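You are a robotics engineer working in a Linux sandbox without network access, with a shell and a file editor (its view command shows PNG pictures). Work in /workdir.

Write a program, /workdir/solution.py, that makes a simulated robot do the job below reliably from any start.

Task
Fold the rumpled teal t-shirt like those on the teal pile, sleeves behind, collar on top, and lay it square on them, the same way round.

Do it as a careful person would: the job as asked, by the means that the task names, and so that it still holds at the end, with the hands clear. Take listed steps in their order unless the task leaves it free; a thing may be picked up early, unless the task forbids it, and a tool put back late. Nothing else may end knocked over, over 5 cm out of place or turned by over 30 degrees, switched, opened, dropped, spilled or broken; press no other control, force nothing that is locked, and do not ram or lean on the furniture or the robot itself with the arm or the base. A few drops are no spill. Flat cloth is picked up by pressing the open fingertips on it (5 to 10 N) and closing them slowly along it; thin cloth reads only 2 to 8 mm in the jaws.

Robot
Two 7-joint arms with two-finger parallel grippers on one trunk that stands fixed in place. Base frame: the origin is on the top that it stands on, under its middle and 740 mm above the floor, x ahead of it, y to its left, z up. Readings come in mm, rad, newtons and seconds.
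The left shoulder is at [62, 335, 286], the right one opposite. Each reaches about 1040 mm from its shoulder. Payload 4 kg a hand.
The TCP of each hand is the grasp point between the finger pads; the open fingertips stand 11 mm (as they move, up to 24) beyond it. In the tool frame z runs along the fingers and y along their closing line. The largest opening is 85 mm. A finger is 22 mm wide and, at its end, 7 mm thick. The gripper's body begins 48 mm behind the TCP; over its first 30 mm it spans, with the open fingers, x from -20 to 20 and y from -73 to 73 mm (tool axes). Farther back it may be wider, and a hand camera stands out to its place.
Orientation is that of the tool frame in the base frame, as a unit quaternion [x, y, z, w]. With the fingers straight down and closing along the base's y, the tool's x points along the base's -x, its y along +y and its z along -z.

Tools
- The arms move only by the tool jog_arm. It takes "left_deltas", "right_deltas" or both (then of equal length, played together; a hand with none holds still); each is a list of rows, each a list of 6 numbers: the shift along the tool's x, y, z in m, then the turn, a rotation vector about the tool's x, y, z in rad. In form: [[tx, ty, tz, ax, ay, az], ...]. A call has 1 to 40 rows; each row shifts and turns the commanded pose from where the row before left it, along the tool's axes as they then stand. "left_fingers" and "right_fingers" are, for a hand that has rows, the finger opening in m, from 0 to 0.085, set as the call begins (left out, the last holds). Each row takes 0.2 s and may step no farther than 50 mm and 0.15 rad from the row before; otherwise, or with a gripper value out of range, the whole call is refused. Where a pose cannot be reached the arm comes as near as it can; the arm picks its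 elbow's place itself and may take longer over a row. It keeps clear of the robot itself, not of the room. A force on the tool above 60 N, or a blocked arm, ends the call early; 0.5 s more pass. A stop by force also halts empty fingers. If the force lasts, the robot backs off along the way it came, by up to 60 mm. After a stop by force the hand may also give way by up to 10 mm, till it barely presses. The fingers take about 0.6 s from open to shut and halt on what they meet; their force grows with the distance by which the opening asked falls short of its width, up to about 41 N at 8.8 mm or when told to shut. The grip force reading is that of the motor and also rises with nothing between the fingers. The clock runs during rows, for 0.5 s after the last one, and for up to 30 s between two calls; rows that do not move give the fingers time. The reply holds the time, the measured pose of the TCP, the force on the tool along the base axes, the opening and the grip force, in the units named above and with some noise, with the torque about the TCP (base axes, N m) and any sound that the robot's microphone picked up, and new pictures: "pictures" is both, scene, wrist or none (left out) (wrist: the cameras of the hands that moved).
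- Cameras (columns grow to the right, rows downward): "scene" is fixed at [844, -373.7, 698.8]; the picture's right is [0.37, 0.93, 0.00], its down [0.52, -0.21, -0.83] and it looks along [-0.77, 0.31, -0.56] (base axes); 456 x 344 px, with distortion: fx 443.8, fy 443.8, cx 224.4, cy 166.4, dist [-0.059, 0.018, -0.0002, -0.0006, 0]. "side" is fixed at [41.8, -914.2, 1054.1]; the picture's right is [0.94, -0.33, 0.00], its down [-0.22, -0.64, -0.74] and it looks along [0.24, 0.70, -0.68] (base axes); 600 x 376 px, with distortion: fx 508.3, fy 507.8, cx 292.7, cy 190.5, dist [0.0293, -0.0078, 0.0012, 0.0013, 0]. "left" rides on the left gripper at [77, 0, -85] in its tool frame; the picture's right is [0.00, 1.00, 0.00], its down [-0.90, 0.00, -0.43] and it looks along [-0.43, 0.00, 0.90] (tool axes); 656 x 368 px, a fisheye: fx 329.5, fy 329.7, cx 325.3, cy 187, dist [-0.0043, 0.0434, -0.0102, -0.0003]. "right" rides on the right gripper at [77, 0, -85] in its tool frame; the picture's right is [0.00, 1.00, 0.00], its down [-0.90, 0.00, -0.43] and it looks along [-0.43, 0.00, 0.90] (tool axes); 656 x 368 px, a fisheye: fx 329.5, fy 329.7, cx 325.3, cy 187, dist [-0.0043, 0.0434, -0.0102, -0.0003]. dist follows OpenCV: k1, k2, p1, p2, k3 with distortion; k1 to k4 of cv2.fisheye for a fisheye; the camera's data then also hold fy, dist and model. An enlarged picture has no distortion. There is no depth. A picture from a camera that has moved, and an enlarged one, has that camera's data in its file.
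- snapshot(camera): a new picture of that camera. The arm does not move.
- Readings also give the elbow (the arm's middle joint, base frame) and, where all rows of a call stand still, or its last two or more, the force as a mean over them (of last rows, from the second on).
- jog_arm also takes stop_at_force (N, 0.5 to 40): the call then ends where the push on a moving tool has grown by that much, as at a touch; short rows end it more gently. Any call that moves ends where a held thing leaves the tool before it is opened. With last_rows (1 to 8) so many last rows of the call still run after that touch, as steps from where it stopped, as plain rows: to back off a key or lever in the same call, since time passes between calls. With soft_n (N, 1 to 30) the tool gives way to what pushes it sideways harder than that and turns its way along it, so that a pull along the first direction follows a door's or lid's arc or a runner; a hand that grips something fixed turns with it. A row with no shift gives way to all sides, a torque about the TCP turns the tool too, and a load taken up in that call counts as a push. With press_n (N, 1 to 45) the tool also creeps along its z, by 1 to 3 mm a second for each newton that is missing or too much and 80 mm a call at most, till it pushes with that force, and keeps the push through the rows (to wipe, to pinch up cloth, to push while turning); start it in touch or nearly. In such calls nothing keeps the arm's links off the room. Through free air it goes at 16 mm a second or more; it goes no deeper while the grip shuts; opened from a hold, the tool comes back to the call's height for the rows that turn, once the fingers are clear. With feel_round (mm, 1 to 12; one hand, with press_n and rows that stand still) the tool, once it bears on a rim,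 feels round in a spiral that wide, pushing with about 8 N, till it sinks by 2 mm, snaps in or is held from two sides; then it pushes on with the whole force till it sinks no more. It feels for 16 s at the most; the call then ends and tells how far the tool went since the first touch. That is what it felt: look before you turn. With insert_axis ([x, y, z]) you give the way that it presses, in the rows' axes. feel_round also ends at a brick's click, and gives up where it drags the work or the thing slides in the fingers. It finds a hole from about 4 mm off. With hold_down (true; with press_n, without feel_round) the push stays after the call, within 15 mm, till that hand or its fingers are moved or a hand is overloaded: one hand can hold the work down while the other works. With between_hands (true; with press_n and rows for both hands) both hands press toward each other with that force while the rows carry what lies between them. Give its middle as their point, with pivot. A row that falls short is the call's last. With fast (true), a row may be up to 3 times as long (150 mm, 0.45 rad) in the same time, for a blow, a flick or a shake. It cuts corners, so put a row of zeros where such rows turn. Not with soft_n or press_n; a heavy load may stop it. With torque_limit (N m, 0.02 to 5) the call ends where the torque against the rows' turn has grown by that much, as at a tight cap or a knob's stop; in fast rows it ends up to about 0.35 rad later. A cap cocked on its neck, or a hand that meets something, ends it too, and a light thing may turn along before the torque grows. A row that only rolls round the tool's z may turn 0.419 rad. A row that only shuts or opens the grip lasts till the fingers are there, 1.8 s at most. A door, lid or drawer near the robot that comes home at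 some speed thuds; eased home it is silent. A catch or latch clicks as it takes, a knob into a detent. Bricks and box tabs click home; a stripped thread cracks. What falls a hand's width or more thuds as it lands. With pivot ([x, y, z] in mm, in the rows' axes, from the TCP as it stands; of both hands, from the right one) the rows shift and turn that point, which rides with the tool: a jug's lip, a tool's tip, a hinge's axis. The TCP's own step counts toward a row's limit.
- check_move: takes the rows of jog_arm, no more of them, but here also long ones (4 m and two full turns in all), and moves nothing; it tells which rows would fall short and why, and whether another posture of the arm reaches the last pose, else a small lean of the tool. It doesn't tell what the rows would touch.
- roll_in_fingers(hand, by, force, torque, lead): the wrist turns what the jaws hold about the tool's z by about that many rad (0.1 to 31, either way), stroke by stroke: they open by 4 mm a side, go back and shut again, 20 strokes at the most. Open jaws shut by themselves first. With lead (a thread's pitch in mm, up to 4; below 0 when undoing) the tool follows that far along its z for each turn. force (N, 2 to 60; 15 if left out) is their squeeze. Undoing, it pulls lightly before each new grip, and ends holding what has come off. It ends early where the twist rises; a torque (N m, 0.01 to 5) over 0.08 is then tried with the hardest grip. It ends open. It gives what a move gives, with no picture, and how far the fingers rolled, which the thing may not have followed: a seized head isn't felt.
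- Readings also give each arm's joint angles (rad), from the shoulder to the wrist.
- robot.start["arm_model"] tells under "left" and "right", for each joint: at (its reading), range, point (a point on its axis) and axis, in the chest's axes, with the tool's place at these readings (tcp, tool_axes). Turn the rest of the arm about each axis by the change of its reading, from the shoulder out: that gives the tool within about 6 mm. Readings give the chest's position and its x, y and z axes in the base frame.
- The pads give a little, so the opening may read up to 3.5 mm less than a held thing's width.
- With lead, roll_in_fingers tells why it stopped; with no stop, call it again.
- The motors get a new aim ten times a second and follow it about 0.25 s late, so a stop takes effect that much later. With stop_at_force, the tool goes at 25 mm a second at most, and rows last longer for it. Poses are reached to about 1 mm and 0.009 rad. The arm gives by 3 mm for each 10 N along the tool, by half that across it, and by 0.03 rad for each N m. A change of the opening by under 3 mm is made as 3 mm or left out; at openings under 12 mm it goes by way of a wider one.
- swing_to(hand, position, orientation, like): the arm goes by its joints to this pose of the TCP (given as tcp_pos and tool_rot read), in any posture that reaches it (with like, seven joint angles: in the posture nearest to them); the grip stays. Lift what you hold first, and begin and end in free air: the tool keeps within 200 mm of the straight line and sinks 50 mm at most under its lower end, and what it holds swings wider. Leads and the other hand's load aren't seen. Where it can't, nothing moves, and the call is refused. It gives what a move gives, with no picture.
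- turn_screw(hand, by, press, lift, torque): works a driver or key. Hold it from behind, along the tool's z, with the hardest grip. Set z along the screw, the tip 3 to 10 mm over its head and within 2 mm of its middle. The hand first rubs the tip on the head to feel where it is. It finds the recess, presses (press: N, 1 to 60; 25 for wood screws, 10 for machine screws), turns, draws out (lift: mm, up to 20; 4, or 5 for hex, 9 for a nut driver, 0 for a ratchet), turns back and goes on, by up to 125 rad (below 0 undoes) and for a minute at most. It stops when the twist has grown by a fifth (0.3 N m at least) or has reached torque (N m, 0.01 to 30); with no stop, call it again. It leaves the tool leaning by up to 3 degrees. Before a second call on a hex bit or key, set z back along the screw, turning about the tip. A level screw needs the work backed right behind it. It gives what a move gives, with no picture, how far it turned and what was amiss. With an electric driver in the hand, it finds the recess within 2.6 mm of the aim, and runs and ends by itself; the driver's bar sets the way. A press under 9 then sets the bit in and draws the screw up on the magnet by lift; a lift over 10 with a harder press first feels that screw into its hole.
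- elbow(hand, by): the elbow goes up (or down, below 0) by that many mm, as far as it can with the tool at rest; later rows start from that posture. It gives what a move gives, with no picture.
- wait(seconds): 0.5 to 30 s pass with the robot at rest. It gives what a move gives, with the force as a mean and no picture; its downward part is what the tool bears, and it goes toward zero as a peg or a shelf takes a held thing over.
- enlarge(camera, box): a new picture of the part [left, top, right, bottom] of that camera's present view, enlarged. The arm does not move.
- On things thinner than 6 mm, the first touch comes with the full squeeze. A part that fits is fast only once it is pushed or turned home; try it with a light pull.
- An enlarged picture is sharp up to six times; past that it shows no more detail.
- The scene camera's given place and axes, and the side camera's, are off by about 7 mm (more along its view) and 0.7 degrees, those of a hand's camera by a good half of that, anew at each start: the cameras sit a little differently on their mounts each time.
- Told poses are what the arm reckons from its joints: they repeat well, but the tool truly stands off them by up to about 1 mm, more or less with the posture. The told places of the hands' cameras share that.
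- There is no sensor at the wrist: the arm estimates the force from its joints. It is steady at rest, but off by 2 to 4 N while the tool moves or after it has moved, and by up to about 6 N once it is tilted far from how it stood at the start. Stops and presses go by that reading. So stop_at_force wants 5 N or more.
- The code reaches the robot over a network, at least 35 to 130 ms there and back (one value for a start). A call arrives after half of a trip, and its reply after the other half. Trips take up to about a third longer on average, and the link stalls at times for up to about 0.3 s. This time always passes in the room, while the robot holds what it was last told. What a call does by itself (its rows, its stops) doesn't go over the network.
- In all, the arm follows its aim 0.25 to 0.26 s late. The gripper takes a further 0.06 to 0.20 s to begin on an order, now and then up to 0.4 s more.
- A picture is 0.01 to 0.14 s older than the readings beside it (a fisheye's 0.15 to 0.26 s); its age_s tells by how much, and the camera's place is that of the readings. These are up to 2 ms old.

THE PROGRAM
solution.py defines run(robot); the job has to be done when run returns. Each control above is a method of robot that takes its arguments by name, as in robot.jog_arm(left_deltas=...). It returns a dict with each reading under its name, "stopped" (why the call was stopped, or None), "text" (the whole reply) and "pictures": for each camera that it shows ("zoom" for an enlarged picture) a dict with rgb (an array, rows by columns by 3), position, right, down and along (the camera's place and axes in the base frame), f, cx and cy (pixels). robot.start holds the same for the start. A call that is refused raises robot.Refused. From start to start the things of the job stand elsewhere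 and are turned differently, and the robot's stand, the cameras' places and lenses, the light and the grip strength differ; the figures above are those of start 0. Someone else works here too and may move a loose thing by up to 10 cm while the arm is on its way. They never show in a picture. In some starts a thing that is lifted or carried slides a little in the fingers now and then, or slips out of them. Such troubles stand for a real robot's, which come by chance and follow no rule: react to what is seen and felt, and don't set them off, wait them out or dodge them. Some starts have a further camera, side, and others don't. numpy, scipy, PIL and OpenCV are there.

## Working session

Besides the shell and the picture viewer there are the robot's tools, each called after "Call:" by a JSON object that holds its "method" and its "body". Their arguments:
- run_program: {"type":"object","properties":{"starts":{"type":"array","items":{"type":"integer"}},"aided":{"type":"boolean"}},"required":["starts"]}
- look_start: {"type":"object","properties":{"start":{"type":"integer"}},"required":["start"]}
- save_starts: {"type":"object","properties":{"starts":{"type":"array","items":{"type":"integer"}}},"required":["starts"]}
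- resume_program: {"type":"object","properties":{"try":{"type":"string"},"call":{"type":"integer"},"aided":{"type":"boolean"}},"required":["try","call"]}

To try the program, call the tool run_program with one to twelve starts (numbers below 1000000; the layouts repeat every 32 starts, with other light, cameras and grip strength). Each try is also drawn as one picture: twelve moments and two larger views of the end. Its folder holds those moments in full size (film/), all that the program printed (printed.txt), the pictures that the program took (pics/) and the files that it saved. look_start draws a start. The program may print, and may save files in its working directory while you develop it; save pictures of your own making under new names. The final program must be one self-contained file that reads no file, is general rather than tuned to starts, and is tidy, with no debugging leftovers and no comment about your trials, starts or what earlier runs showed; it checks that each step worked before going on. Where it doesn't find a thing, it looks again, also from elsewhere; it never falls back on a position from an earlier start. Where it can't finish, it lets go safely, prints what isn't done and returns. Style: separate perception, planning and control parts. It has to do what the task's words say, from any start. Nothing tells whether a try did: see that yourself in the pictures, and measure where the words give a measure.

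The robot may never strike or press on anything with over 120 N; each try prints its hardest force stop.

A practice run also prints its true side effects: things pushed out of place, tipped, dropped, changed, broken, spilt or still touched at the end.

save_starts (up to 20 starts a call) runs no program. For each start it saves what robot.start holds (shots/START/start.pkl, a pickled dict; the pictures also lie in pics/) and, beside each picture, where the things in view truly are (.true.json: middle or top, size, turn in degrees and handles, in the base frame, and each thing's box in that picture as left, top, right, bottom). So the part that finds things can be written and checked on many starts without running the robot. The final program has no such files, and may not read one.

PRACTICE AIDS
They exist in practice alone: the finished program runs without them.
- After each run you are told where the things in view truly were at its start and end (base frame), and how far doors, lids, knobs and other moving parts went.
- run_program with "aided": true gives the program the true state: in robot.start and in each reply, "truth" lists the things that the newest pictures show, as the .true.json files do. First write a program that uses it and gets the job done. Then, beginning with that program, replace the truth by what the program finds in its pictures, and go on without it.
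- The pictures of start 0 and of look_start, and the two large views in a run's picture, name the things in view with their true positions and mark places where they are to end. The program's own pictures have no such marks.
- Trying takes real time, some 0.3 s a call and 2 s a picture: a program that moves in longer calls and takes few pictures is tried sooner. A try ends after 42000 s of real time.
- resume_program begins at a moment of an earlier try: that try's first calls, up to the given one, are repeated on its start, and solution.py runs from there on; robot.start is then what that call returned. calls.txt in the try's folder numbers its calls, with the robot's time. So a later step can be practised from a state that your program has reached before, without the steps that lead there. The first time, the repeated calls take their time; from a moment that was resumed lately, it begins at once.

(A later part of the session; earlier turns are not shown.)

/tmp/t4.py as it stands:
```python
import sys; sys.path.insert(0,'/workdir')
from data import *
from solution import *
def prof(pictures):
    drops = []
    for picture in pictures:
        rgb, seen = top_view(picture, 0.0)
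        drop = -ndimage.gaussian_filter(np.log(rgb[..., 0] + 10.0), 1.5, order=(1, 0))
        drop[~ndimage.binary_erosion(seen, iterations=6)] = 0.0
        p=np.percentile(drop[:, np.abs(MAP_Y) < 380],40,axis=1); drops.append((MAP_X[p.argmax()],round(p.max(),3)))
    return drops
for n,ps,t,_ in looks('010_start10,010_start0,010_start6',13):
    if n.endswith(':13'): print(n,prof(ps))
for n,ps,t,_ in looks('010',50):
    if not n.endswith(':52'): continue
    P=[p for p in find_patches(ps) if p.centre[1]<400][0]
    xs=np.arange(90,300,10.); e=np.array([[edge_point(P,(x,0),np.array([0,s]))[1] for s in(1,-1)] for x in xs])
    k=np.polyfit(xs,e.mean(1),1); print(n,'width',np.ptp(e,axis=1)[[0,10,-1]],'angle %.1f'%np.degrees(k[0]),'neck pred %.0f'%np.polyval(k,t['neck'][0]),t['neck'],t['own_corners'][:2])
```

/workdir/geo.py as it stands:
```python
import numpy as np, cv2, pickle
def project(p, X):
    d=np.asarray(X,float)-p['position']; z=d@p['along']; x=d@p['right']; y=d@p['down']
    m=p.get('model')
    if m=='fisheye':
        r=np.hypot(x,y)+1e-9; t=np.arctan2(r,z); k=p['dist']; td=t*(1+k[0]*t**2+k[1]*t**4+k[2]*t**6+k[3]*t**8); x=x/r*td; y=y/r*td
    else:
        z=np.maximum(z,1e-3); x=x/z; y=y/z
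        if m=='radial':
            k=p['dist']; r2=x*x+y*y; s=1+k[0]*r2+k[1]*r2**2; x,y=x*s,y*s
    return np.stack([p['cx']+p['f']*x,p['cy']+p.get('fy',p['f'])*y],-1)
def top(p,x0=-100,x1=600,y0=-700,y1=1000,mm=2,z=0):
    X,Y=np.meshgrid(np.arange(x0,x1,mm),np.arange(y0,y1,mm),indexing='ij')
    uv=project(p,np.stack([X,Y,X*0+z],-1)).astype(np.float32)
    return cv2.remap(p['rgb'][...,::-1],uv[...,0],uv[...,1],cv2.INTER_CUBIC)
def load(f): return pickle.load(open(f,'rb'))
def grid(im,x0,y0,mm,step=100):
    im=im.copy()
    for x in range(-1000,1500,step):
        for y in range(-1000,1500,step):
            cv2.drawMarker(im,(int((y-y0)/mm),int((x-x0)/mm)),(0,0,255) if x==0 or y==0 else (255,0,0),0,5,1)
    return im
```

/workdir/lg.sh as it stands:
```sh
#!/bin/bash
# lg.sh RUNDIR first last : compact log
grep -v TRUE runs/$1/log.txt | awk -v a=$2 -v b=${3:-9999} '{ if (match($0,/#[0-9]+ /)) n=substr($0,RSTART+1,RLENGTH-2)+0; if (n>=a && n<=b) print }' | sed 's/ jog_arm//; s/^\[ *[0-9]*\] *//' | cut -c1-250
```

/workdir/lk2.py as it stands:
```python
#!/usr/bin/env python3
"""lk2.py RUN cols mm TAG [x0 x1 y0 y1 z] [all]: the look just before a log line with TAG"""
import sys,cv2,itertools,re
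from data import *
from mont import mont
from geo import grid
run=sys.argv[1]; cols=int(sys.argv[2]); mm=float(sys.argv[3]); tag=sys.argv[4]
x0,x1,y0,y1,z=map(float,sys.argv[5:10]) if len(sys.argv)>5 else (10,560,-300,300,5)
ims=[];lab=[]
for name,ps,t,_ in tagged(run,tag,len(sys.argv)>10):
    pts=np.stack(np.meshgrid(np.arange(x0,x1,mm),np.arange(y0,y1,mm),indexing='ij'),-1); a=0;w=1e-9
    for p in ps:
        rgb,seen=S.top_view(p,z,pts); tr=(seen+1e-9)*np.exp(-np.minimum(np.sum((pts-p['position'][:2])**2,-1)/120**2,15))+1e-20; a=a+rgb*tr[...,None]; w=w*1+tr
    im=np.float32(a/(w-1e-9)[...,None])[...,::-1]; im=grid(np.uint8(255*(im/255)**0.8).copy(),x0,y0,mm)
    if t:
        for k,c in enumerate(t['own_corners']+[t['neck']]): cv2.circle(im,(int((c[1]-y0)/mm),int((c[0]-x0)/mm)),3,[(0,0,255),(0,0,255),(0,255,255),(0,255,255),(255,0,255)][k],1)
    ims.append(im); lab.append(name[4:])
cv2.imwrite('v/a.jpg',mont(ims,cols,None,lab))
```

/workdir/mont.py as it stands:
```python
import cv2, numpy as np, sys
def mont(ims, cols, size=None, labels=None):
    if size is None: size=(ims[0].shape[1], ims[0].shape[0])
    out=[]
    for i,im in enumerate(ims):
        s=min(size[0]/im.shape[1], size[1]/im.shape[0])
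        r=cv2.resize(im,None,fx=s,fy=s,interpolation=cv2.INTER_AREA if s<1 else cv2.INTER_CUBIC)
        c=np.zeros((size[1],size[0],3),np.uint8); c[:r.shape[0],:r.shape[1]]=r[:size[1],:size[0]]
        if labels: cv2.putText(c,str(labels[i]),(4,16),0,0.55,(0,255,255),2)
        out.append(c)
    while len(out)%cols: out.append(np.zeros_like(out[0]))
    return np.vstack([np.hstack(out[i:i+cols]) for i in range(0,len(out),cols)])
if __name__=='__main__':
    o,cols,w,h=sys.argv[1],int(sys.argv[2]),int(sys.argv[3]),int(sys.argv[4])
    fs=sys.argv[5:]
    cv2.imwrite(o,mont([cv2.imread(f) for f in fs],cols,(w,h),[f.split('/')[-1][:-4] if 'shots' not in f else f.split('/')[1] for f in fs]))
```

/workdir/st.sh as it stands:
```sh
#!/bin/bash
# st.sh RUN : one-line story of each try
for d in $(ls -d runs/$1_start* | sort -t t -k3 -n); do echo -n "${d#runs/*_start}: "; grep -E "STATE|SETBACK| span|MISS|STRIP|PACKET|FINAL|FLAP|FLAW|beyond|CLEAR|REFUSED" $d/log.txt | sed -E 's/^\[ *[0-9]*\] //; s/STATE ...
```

View /workdir/v/a.jpg

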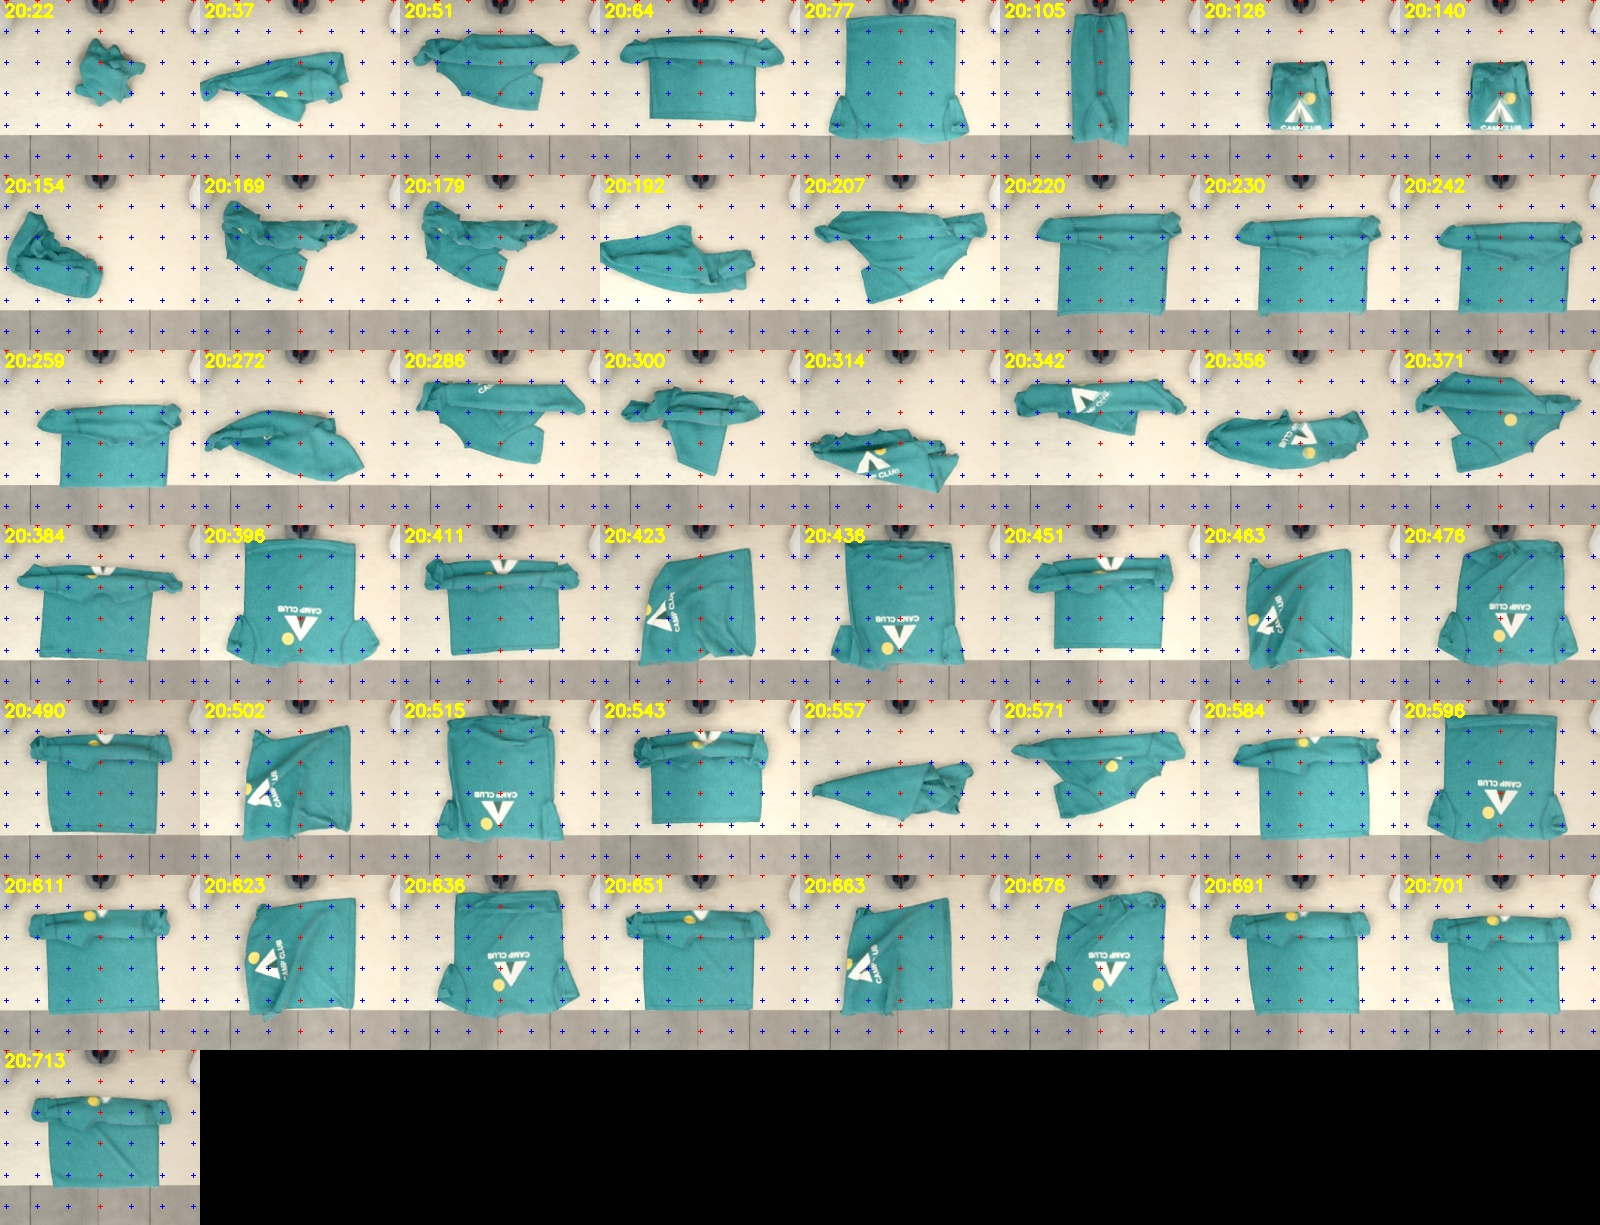

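```bash
cd /workdir && ./lk2.py 028_start20,028_start24 4 1.3 'FLAP left .*array|FLAP right .*array|STRIP|PACKET' 20 540 -260 260 5 all; grep -E "STRIP|PACKET" runs/028_start2[04]/log.txt | cut -c1-260;  ./lg.sh 028_start20 78 120 | grep -E "#" | sed -E 's/ q\[[^]]*\] e\[[^]]*\]//g'
```

```text
runs/028_start20/log.txt:[1391] STRIP <o [36.  0.] c [253.   0.] ang 0.0 w 190 len 432> fill 0.9103417701727469 held 371.45776734284897 radius 149.25982202564717 <o [46. -0.] c [272.  -0.] ang 0.1 w 190 len 450>
runs/028_start20/log.txt:[1880] PACKET <o [198.  -8.] c [305.  -4.] ang 1.9 w 205 len 214> fill 0.8898167187791961 held [  8.8 151.9]
runs/028_start24/log.txt:[ 984] STRIP <o [43.  3.] c [277.  -7.] ang -2.3 w 191 len 469> fill 0.9053033597987808 held 415.8755875511347 radius 174.87558755113469 <o [48. -4.] c [291.  -6.] ang -0.5 w 191 len 486>
runs/028_start24/log.txt:[1264] PACKET <o [225.  -5.] c [343.  -5.] ang 0.0 w 208 len 236> fill 0.9140009436288075 held [  0.9 160.3]
#79 t=159.6 | l [438,200,319] F[0,0,0] w85.1 | r [438,-201,319] F[1,1,1] w84.7 
#80 swing_to t=164.2 | l [440,200,320] F[-1,1,0] w85.1 | r [438,-201,319] F[2,0,0] w84.7 
#81 swing_to t=167.9 | l [440,200,320] F[-1,1,0] w85.1 | r [440,-200,320] F[2,0,1] w84.7 
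#82 t=169.6 | l [420,250,299] F[0,0,1] w85.1 | r [218,0,279] F[2,0,3] w84.7 
#83 t=171.1 | l [411,208,113] F[-1,0,2] w31.9 | r [86,169,112] F[0,0,2] w31.5 
#84 t=172.3 | l [412,208,28] F[0,1,0] w31.9 | r [86,168,28] F[-1,0,3] w31.5 
#85 t=173.6 | l [412,207,27] F[-1,1,7] w31.9 | r [85,168,27] F[0,-1,7] w31.5 
#86 t=174.9 | l [413,206,28] F[0,-2,7] w3.2 | r [86,169,28] F[0,-1,7] w3.6 
#87 t=177.3 | l [407,-4,35] F[0,0,1] w3.2 | r [89,39,37] F[0,0,6] w3.6 
#88 t=178.6 | l [407,-3,35] F[-1,0,0] w27.9 | r [89,39,37] F[0,-1,4] w27.6 
#89 t=180.2 | l [408,-29,138] F[-1,0,0] w27.9 | r [89,13,138] F[2,0,0] w27.6 
#90 t=181.8 | l [400,199,298] F[-1,-1,1] w27.9 | r [198,-62,297] F[2,0,1] w27.6 
#91 t=183.7 | l [245,148,547] F[-1,1,2] w85.1 | r [242,-152,547] F[-1,0,1] w84.7 
#94 t=185.7 | l [439,199,317] F[-1,1,2] w85.1 | r [438,-203,317] F[-1,1,1] w84.7 
#95 t=188.1 | l [220,0,277] F[-1,0,0] w85.1 | r [417,-252,297] F[0,0,2] w84.7 
#96 t=190.6 | l [83,-158,109] F[0,0,0] w31.5 | r [398,-220,111] F[0,-1,1] w31.9 
#97 t=191.9 | l [84,-159,28] F[-1,-1,9] w31.9 | r [399,-219,28] F[0,0,9] w31.9 
#98 t=193.2 | l [83,-158,28] F[0,-1,6] w31.9 | r [399,-219,28] F[0,-1,6] w31.9 
#99 t=194.5 | l [83,-159,29] F[0,0,8] w3.6 | r [400,-219,29] F[0,0,7] w3.2 
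#100 t=196.9 | l [91,-34,37] F[1,0,0] w3.2 | r [400,18,37] F[-1,-1,3] w3.2 
#101 t=198.2 | l [91,-34,36] F[1,1,-1] w28.3 | r [400,18,36] F[0,0,2] w27.9 
#102 t=199.7 | l [91,-8,138] F[-1,0,-1] w28.3 | r [401,44,139] F[1,0,1] w27.9 
#103 t=201.1 | l [200,62,297] F[0,0,0] w28.3 | r [399,-199,298] F[2,1,1] w27.9 
#104 t=203.0 | l [245,152,548] F[0,-1,2] w85.1 | r [245,-148,548] F[2,0,2] w85.1 
#107 t=205.9 | l [439,201,318] F[0,0,1] w85.1 | r [439,-199,318] F[1,1,1] w85.1 
#108 t=207.9 | l [418,82,112] F[-2,0,1] w44.5 | r [417,-82,111] F[-2,-1,2] w44.5 
#109 t=209.2 | l [418,81,26] F[-1,0,0] w44.5 | r [416,-82,26] F[0,-1,1] w44.5 
#110 t=210.5 | l [418,81,24] F[-2,1,8] w44.5 | r [417,-82,24] F[0,-2,4] w44.5 
#111 t=212.3 | l [419,75,26] F[-1,3,8] w27.9 | r [418,-74,26] F[1,-1,6] w28.3 
#112 t=213.4 | l [418,71,27] F[-1,3,7] w21.3 | r [418,-72,26] F[0,-2,8] w20.7 
#113 t=214.8 | l [417,66,27] F[0,1,8] w4.4 | r [418,-68,26] F[0,0,7] w4.8 
#114 t=222.9 | l [271,79,38] F[-1,-1,1] w4.0 | r [272,-82,37] F[1,0,1] w4.4 
#115 t=224.2 | l [271,80,38] F[-2,-1,0] w27.9 | r [272,-81,37] F[1,0,1] w27.9 
#116 t=225.8 | l [271,124,152] F[-2,-1,-1] w27.9 | r [271,-126,151] F[1,0,0] w28.3 
#117 swing_to t=234.1 | l [440,200,321] F[0,0,0] w27.9 | r [271,-126,152] F[1,0,0] w28.3 
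#118 swing_to t=242.6 | l [440,200,321] F[-1,0,0] w27.9 | r [440,-200,320] F[1,0,0] w28.3 
#119 t=245.8 | l [226,668,478] F[0,0,1] w85.1 
```

View /workdir/v/a.jpg

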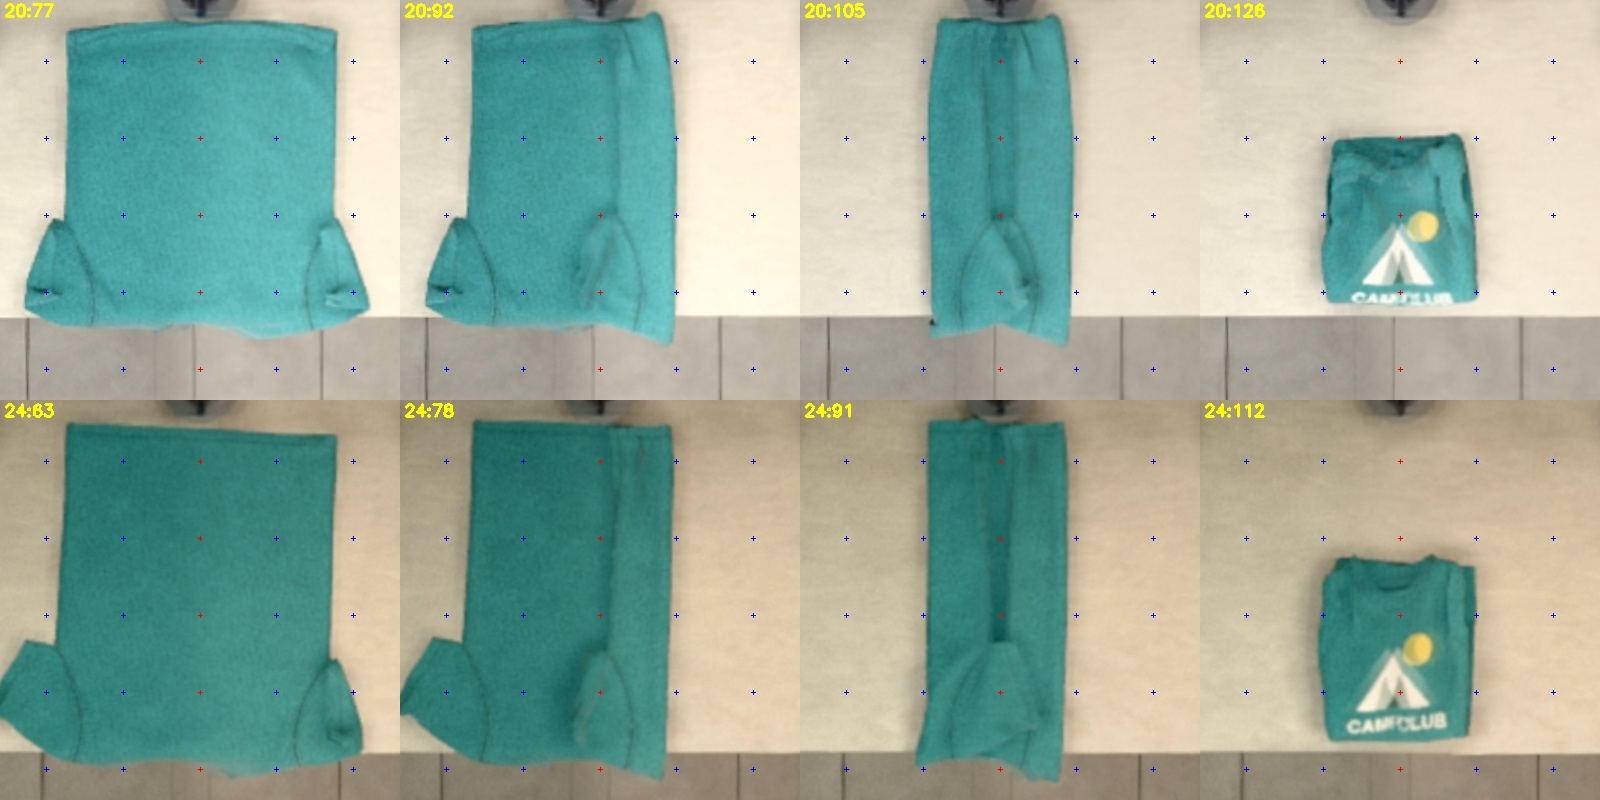

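```bash
cd /workdir && R=027_start18,027_start50,027_start82,027_start114,027_start146,027_start178; for k in 18 50 82 114 146 178; do echo $k $(grep -h TURNUP runs/027_start$k/log.txt); done; ./st.sh 027 | grep -E "^(18|50|82|114|146|178):" | cut -c1-420; ./lk2.py $R 6 2.0 'STATE laid|STRIP|PACKET' 20 540 -260 260 5 all
```

```text
18 [ 761] TURNUP 410.0 100
50 [1967] TURNUP 410.0 100 [2540] TURNUP 410.0 100
82 [ 955] TURNUP 410.0 100 [1618] TURNUP 395.0 80
114 [2030] TURNUP 394.0 100 [2598] TURNUP 394.0 100
146 [ 933] TURNUP 395.0 80
178 [ 906] TURNUP 395.0 100
18: he dr s535 st h334,-1 LAID(a144 m1.4 x46 1.3° 356x383 p0) Fl Fr X[the cloth slipped out of the fingers] 
50: he dr s547 st h337,-0 MISS 1 st h345,-0 MISS 2 st h343,0 MISS 0 X[the cloth could not be pinched] he dr s570 st s469 re h317,-21 LAID(a135 m1.3 x35 0.9° 344x381 p7640) s504 st h338,2 tu h339,-85 LAID(a122 m7.9 x53 9.0° 339x370 p7588) s495 st h324,4 X[the shirt could not be spread] 
82: he dr s521 st h339,-0 MISS 1 st h339,-1 LAID(a122 m5.2 x30 -0.9° 341x370 p0) s515 st h338,0 LAID(a148 m0.9 x37 -1.7° 356x412 p0) Fl Fr STRIP(-3.9° 190x421 .92) PACKET(-8.2° 201x212 .89) MISS 1 MISS 2 MISS 0 X[the cloth could not be pinched] REFUSED swing 
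114: he dr s529 st h337,0 MISS 1 st h340,-0 MISS 2 st h343,-0 MISS 0 X[the cloth could not be pinched] he dr s570 st s454 re h334,-7 LAID(a148 m1.7 x46 1.3° 351x402 p7336) s540 st h341,-0 tu h337,-88 LAID(a138 m5.0 x61 3.9° 334x393 p7292) s475 st h328,0 X[the shirt could not be spread] 
146: he dr s497 st h337,0 MISS 1 st h337,0 LAID(a115 m4.1 x30 -0.6° 324x370 p0) Fl Fr X[its sides are not folded in straight] 
178: he dr s526 st h333,-1 MISS 1 st h336,-1 LAID(a125 m3.1 x38 0.0° 351x370 p0) Fl Fr X[its sides are not folded in straight] 
```

View /workdir/v/a.jpg

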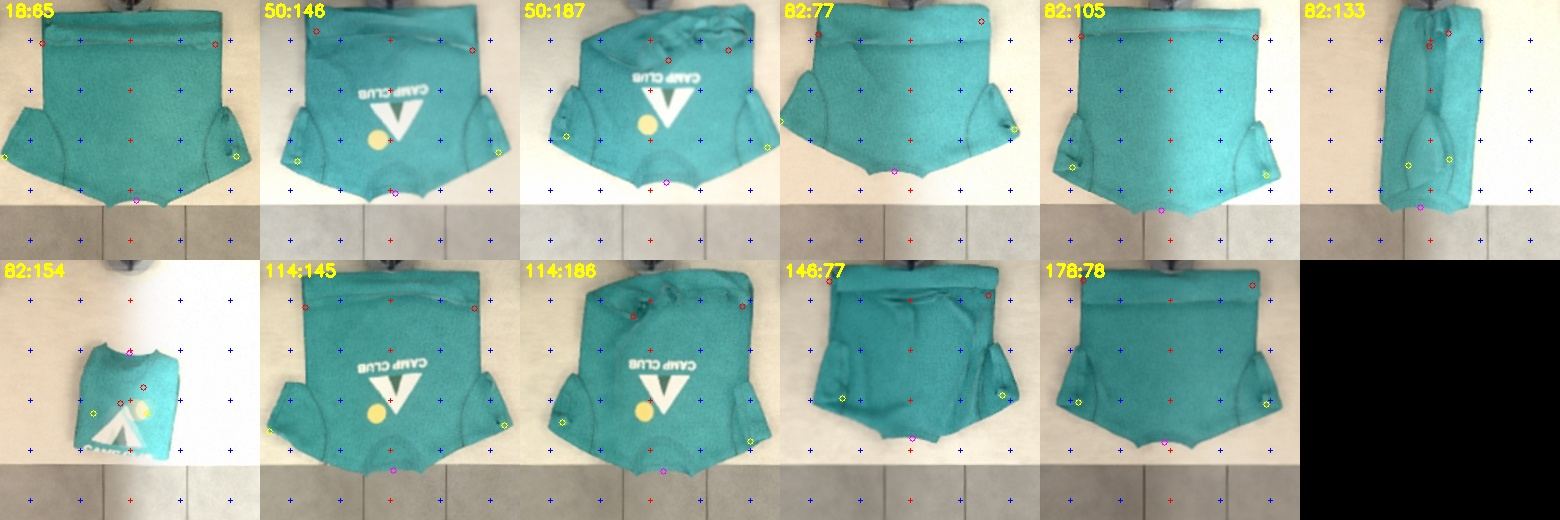

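```bash
cd /workdir && cat t3.py t4.py fake.py | head -120
```

```text
import sys; sys.path.insert(0,'/workdir')
import fake, solution as S
S.DRY=False; S.BOTH_HALVES=1
j=fake.job(int(sys.argv[1]),(245,float(sys.argv[2]))); j.eyes.look=lambda:j.eyes.pictures_from({h: S.lookout(h) for h in S.HANDS}); S.dry(j)
import sys; sys.path.insert(0,'/workdir')
import fake, solution as S
S.DRY=False; S.BOTH_HALVES=1
j=fake.job(int(sys.argv[1]),(245,float(sys.argv[2]))); j.eyes.look=lambda:j.eyes.pictures_from({h: S.lookout(h) for h in S.HANDS}); j.eyes.edge=430.; S.dry(j)
"""Kinematic stand-in: checks that the rows are legal and reachable."""
import numpy as np, pickle, solution as S
from scipy.spatial.transform import Rotation as Rot
from kin import Kin, d as START
class Fake:
    class Refused(Exception): pass
    def __init__(s):
        s.start=dict(START); s.st=dict(START); s.K={h:Kin(h) for h in S.HANDS}; s.q={h:np.array(START[h+'_joint angles']) for h in S.HANDS}; s.n=0; s.t=0
        s.st['stopped']=None; s.st['text']=''
    def put(s,h,p):
        b=np.radians(S.heading(p[:2]-[62,S.SIDE[h]*335]))
        best=min((s.K[h].ik(p[:3],S.rotation(p).as_matrix(),[sg*b,0.5,0,1.5,0,1.2,0],200) for sg in(1,-1)),key=lambda r:r[1]*100+abs(r[0][2])+abs(r[0][4]))
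        s.q[h]=best[0]; s.st[h+'_tcp_pos']=p[:3].copy(); s.st[h+'_tool_rot']=S.rotation(p).as_quat(); s.start=dict(s.st)
    def swing_to(s,hand,position,orientation,like):
        s.q[hand],_=s.K[hand].ik(np.array(position),Rot.from_quat(orientation).as_matrix(),like,200); s.st[hand+'_tcp_pos']=np.array(position); s.st[hand+'_tool_rot']=np.array(orientation); s.st[hand+'_joint angles']=s.q[hand]; return dict(s.st)
    def elbow(s,hand,by):
        q=s.q[hand].copy(); q[0]-=q[2]; q[2]=0; s.q[hand],_=s.K[hand].ik(s.st[hand+'_tcp_pos'],Rot.from_quat(s.st[hand+'_tool_rot']).as_matrix(),q,200); return dict(s.st)
    def snapshot(s,camera): return {'pictures':{camera:START['pictures'].get(camera)}}
    def peek(s,p,h): pass
    def links(s,h):
        a,B,P,_=s.K[h].fk(s.q[h],True)
        pts=[np.c_[np.linspace(P[1],P[3],8),np.full(8,46)],np.c_[np.linspace(P[3],P[5],7),np.full(7,44)],np.c_[a+S.HAND_BALLS[:,:3]@B.T,S.HAND_BALLS[:,3]]]
        return np.vstack(pts)
    def jog_arm(s,**k):
        s.n+=1; bad={}; gap=1e9; pole=1e9
        hs=[h for h in S.HANDS if h+'_deltas' in k]; m=3 if k.get('fast') else 1
        rows=len(k[hs[0]+'_deltas']); s.t+=0.2*rows+0.6
        for i in range(rows):
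            for h in hs:
                r=np.array(k[h+'_deltas'][i]); assert np.linalg.norm(r[:3])<=0.05*m and np.linalg.norm(r[3:])<=0.15*m,r
                R=Rot.from_quat(s.st[h+'_tool_rot']); p=s.st[h+'_tcp_pos']+R.apply(r[:3]*1000); R=R*Rot.from_rotvec(r[3:])
                s.st[h+'_tcp_pos']=p; s.st[h+'_tool_rot']=R.as_quat()
                s.q[h],e=s.K[h].ik(p,R.as_matrix(),s.q[h])
                if e>0.01: bad.setdefault(h,[]).append((i,p.round().tolist(),round(e,2)))
            A,B=s.links('left'),s.links('right')
            gap=min(gap,(np.linalg.norm(A[:,None,:3]-B[None,:,:3],axis=-1)-A[:,None,3]-B[None,:,3]).min())
            C=np.vstack([A,B]); pole=min(pole,(np.linalg.norm(C[:,:2]-[-20,0],axis=1)-35-C[:,3]).min())
        for h in hs:
            s.st[h+'_joint angles']=s.q[h]
            if h+'_fingers' in k: s.st[h+'_grip_width']=max(k[h+'_fingers']*1000,3)
        print(s.n,'rows',rows,*[f"{h[0]} {s.st[h+'_tcp_pos'].round()} q{np.degrees(s.q[h]).round().astype(int)}" for h in hs],'gap %.0f pole %.0f'%(gap,pole),{h:(len(b),b[0],b[-1]) for h,b in bad.items()} or '')
        return dict(s.st)
S.log=lambda *a:None
def job(v=0,pile=(245,720)):
    f=Fake()
    for h in S.HANDS: f.put(h,S.lookout(h))
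    S.VARIANT=v; j=S.Job(f); j.eyes.edge=480.; j.eyes.pile=S.Layout(np.array(pile,float)-(113,0),0,207,227); j.eyes.pile.height=57; return j
```

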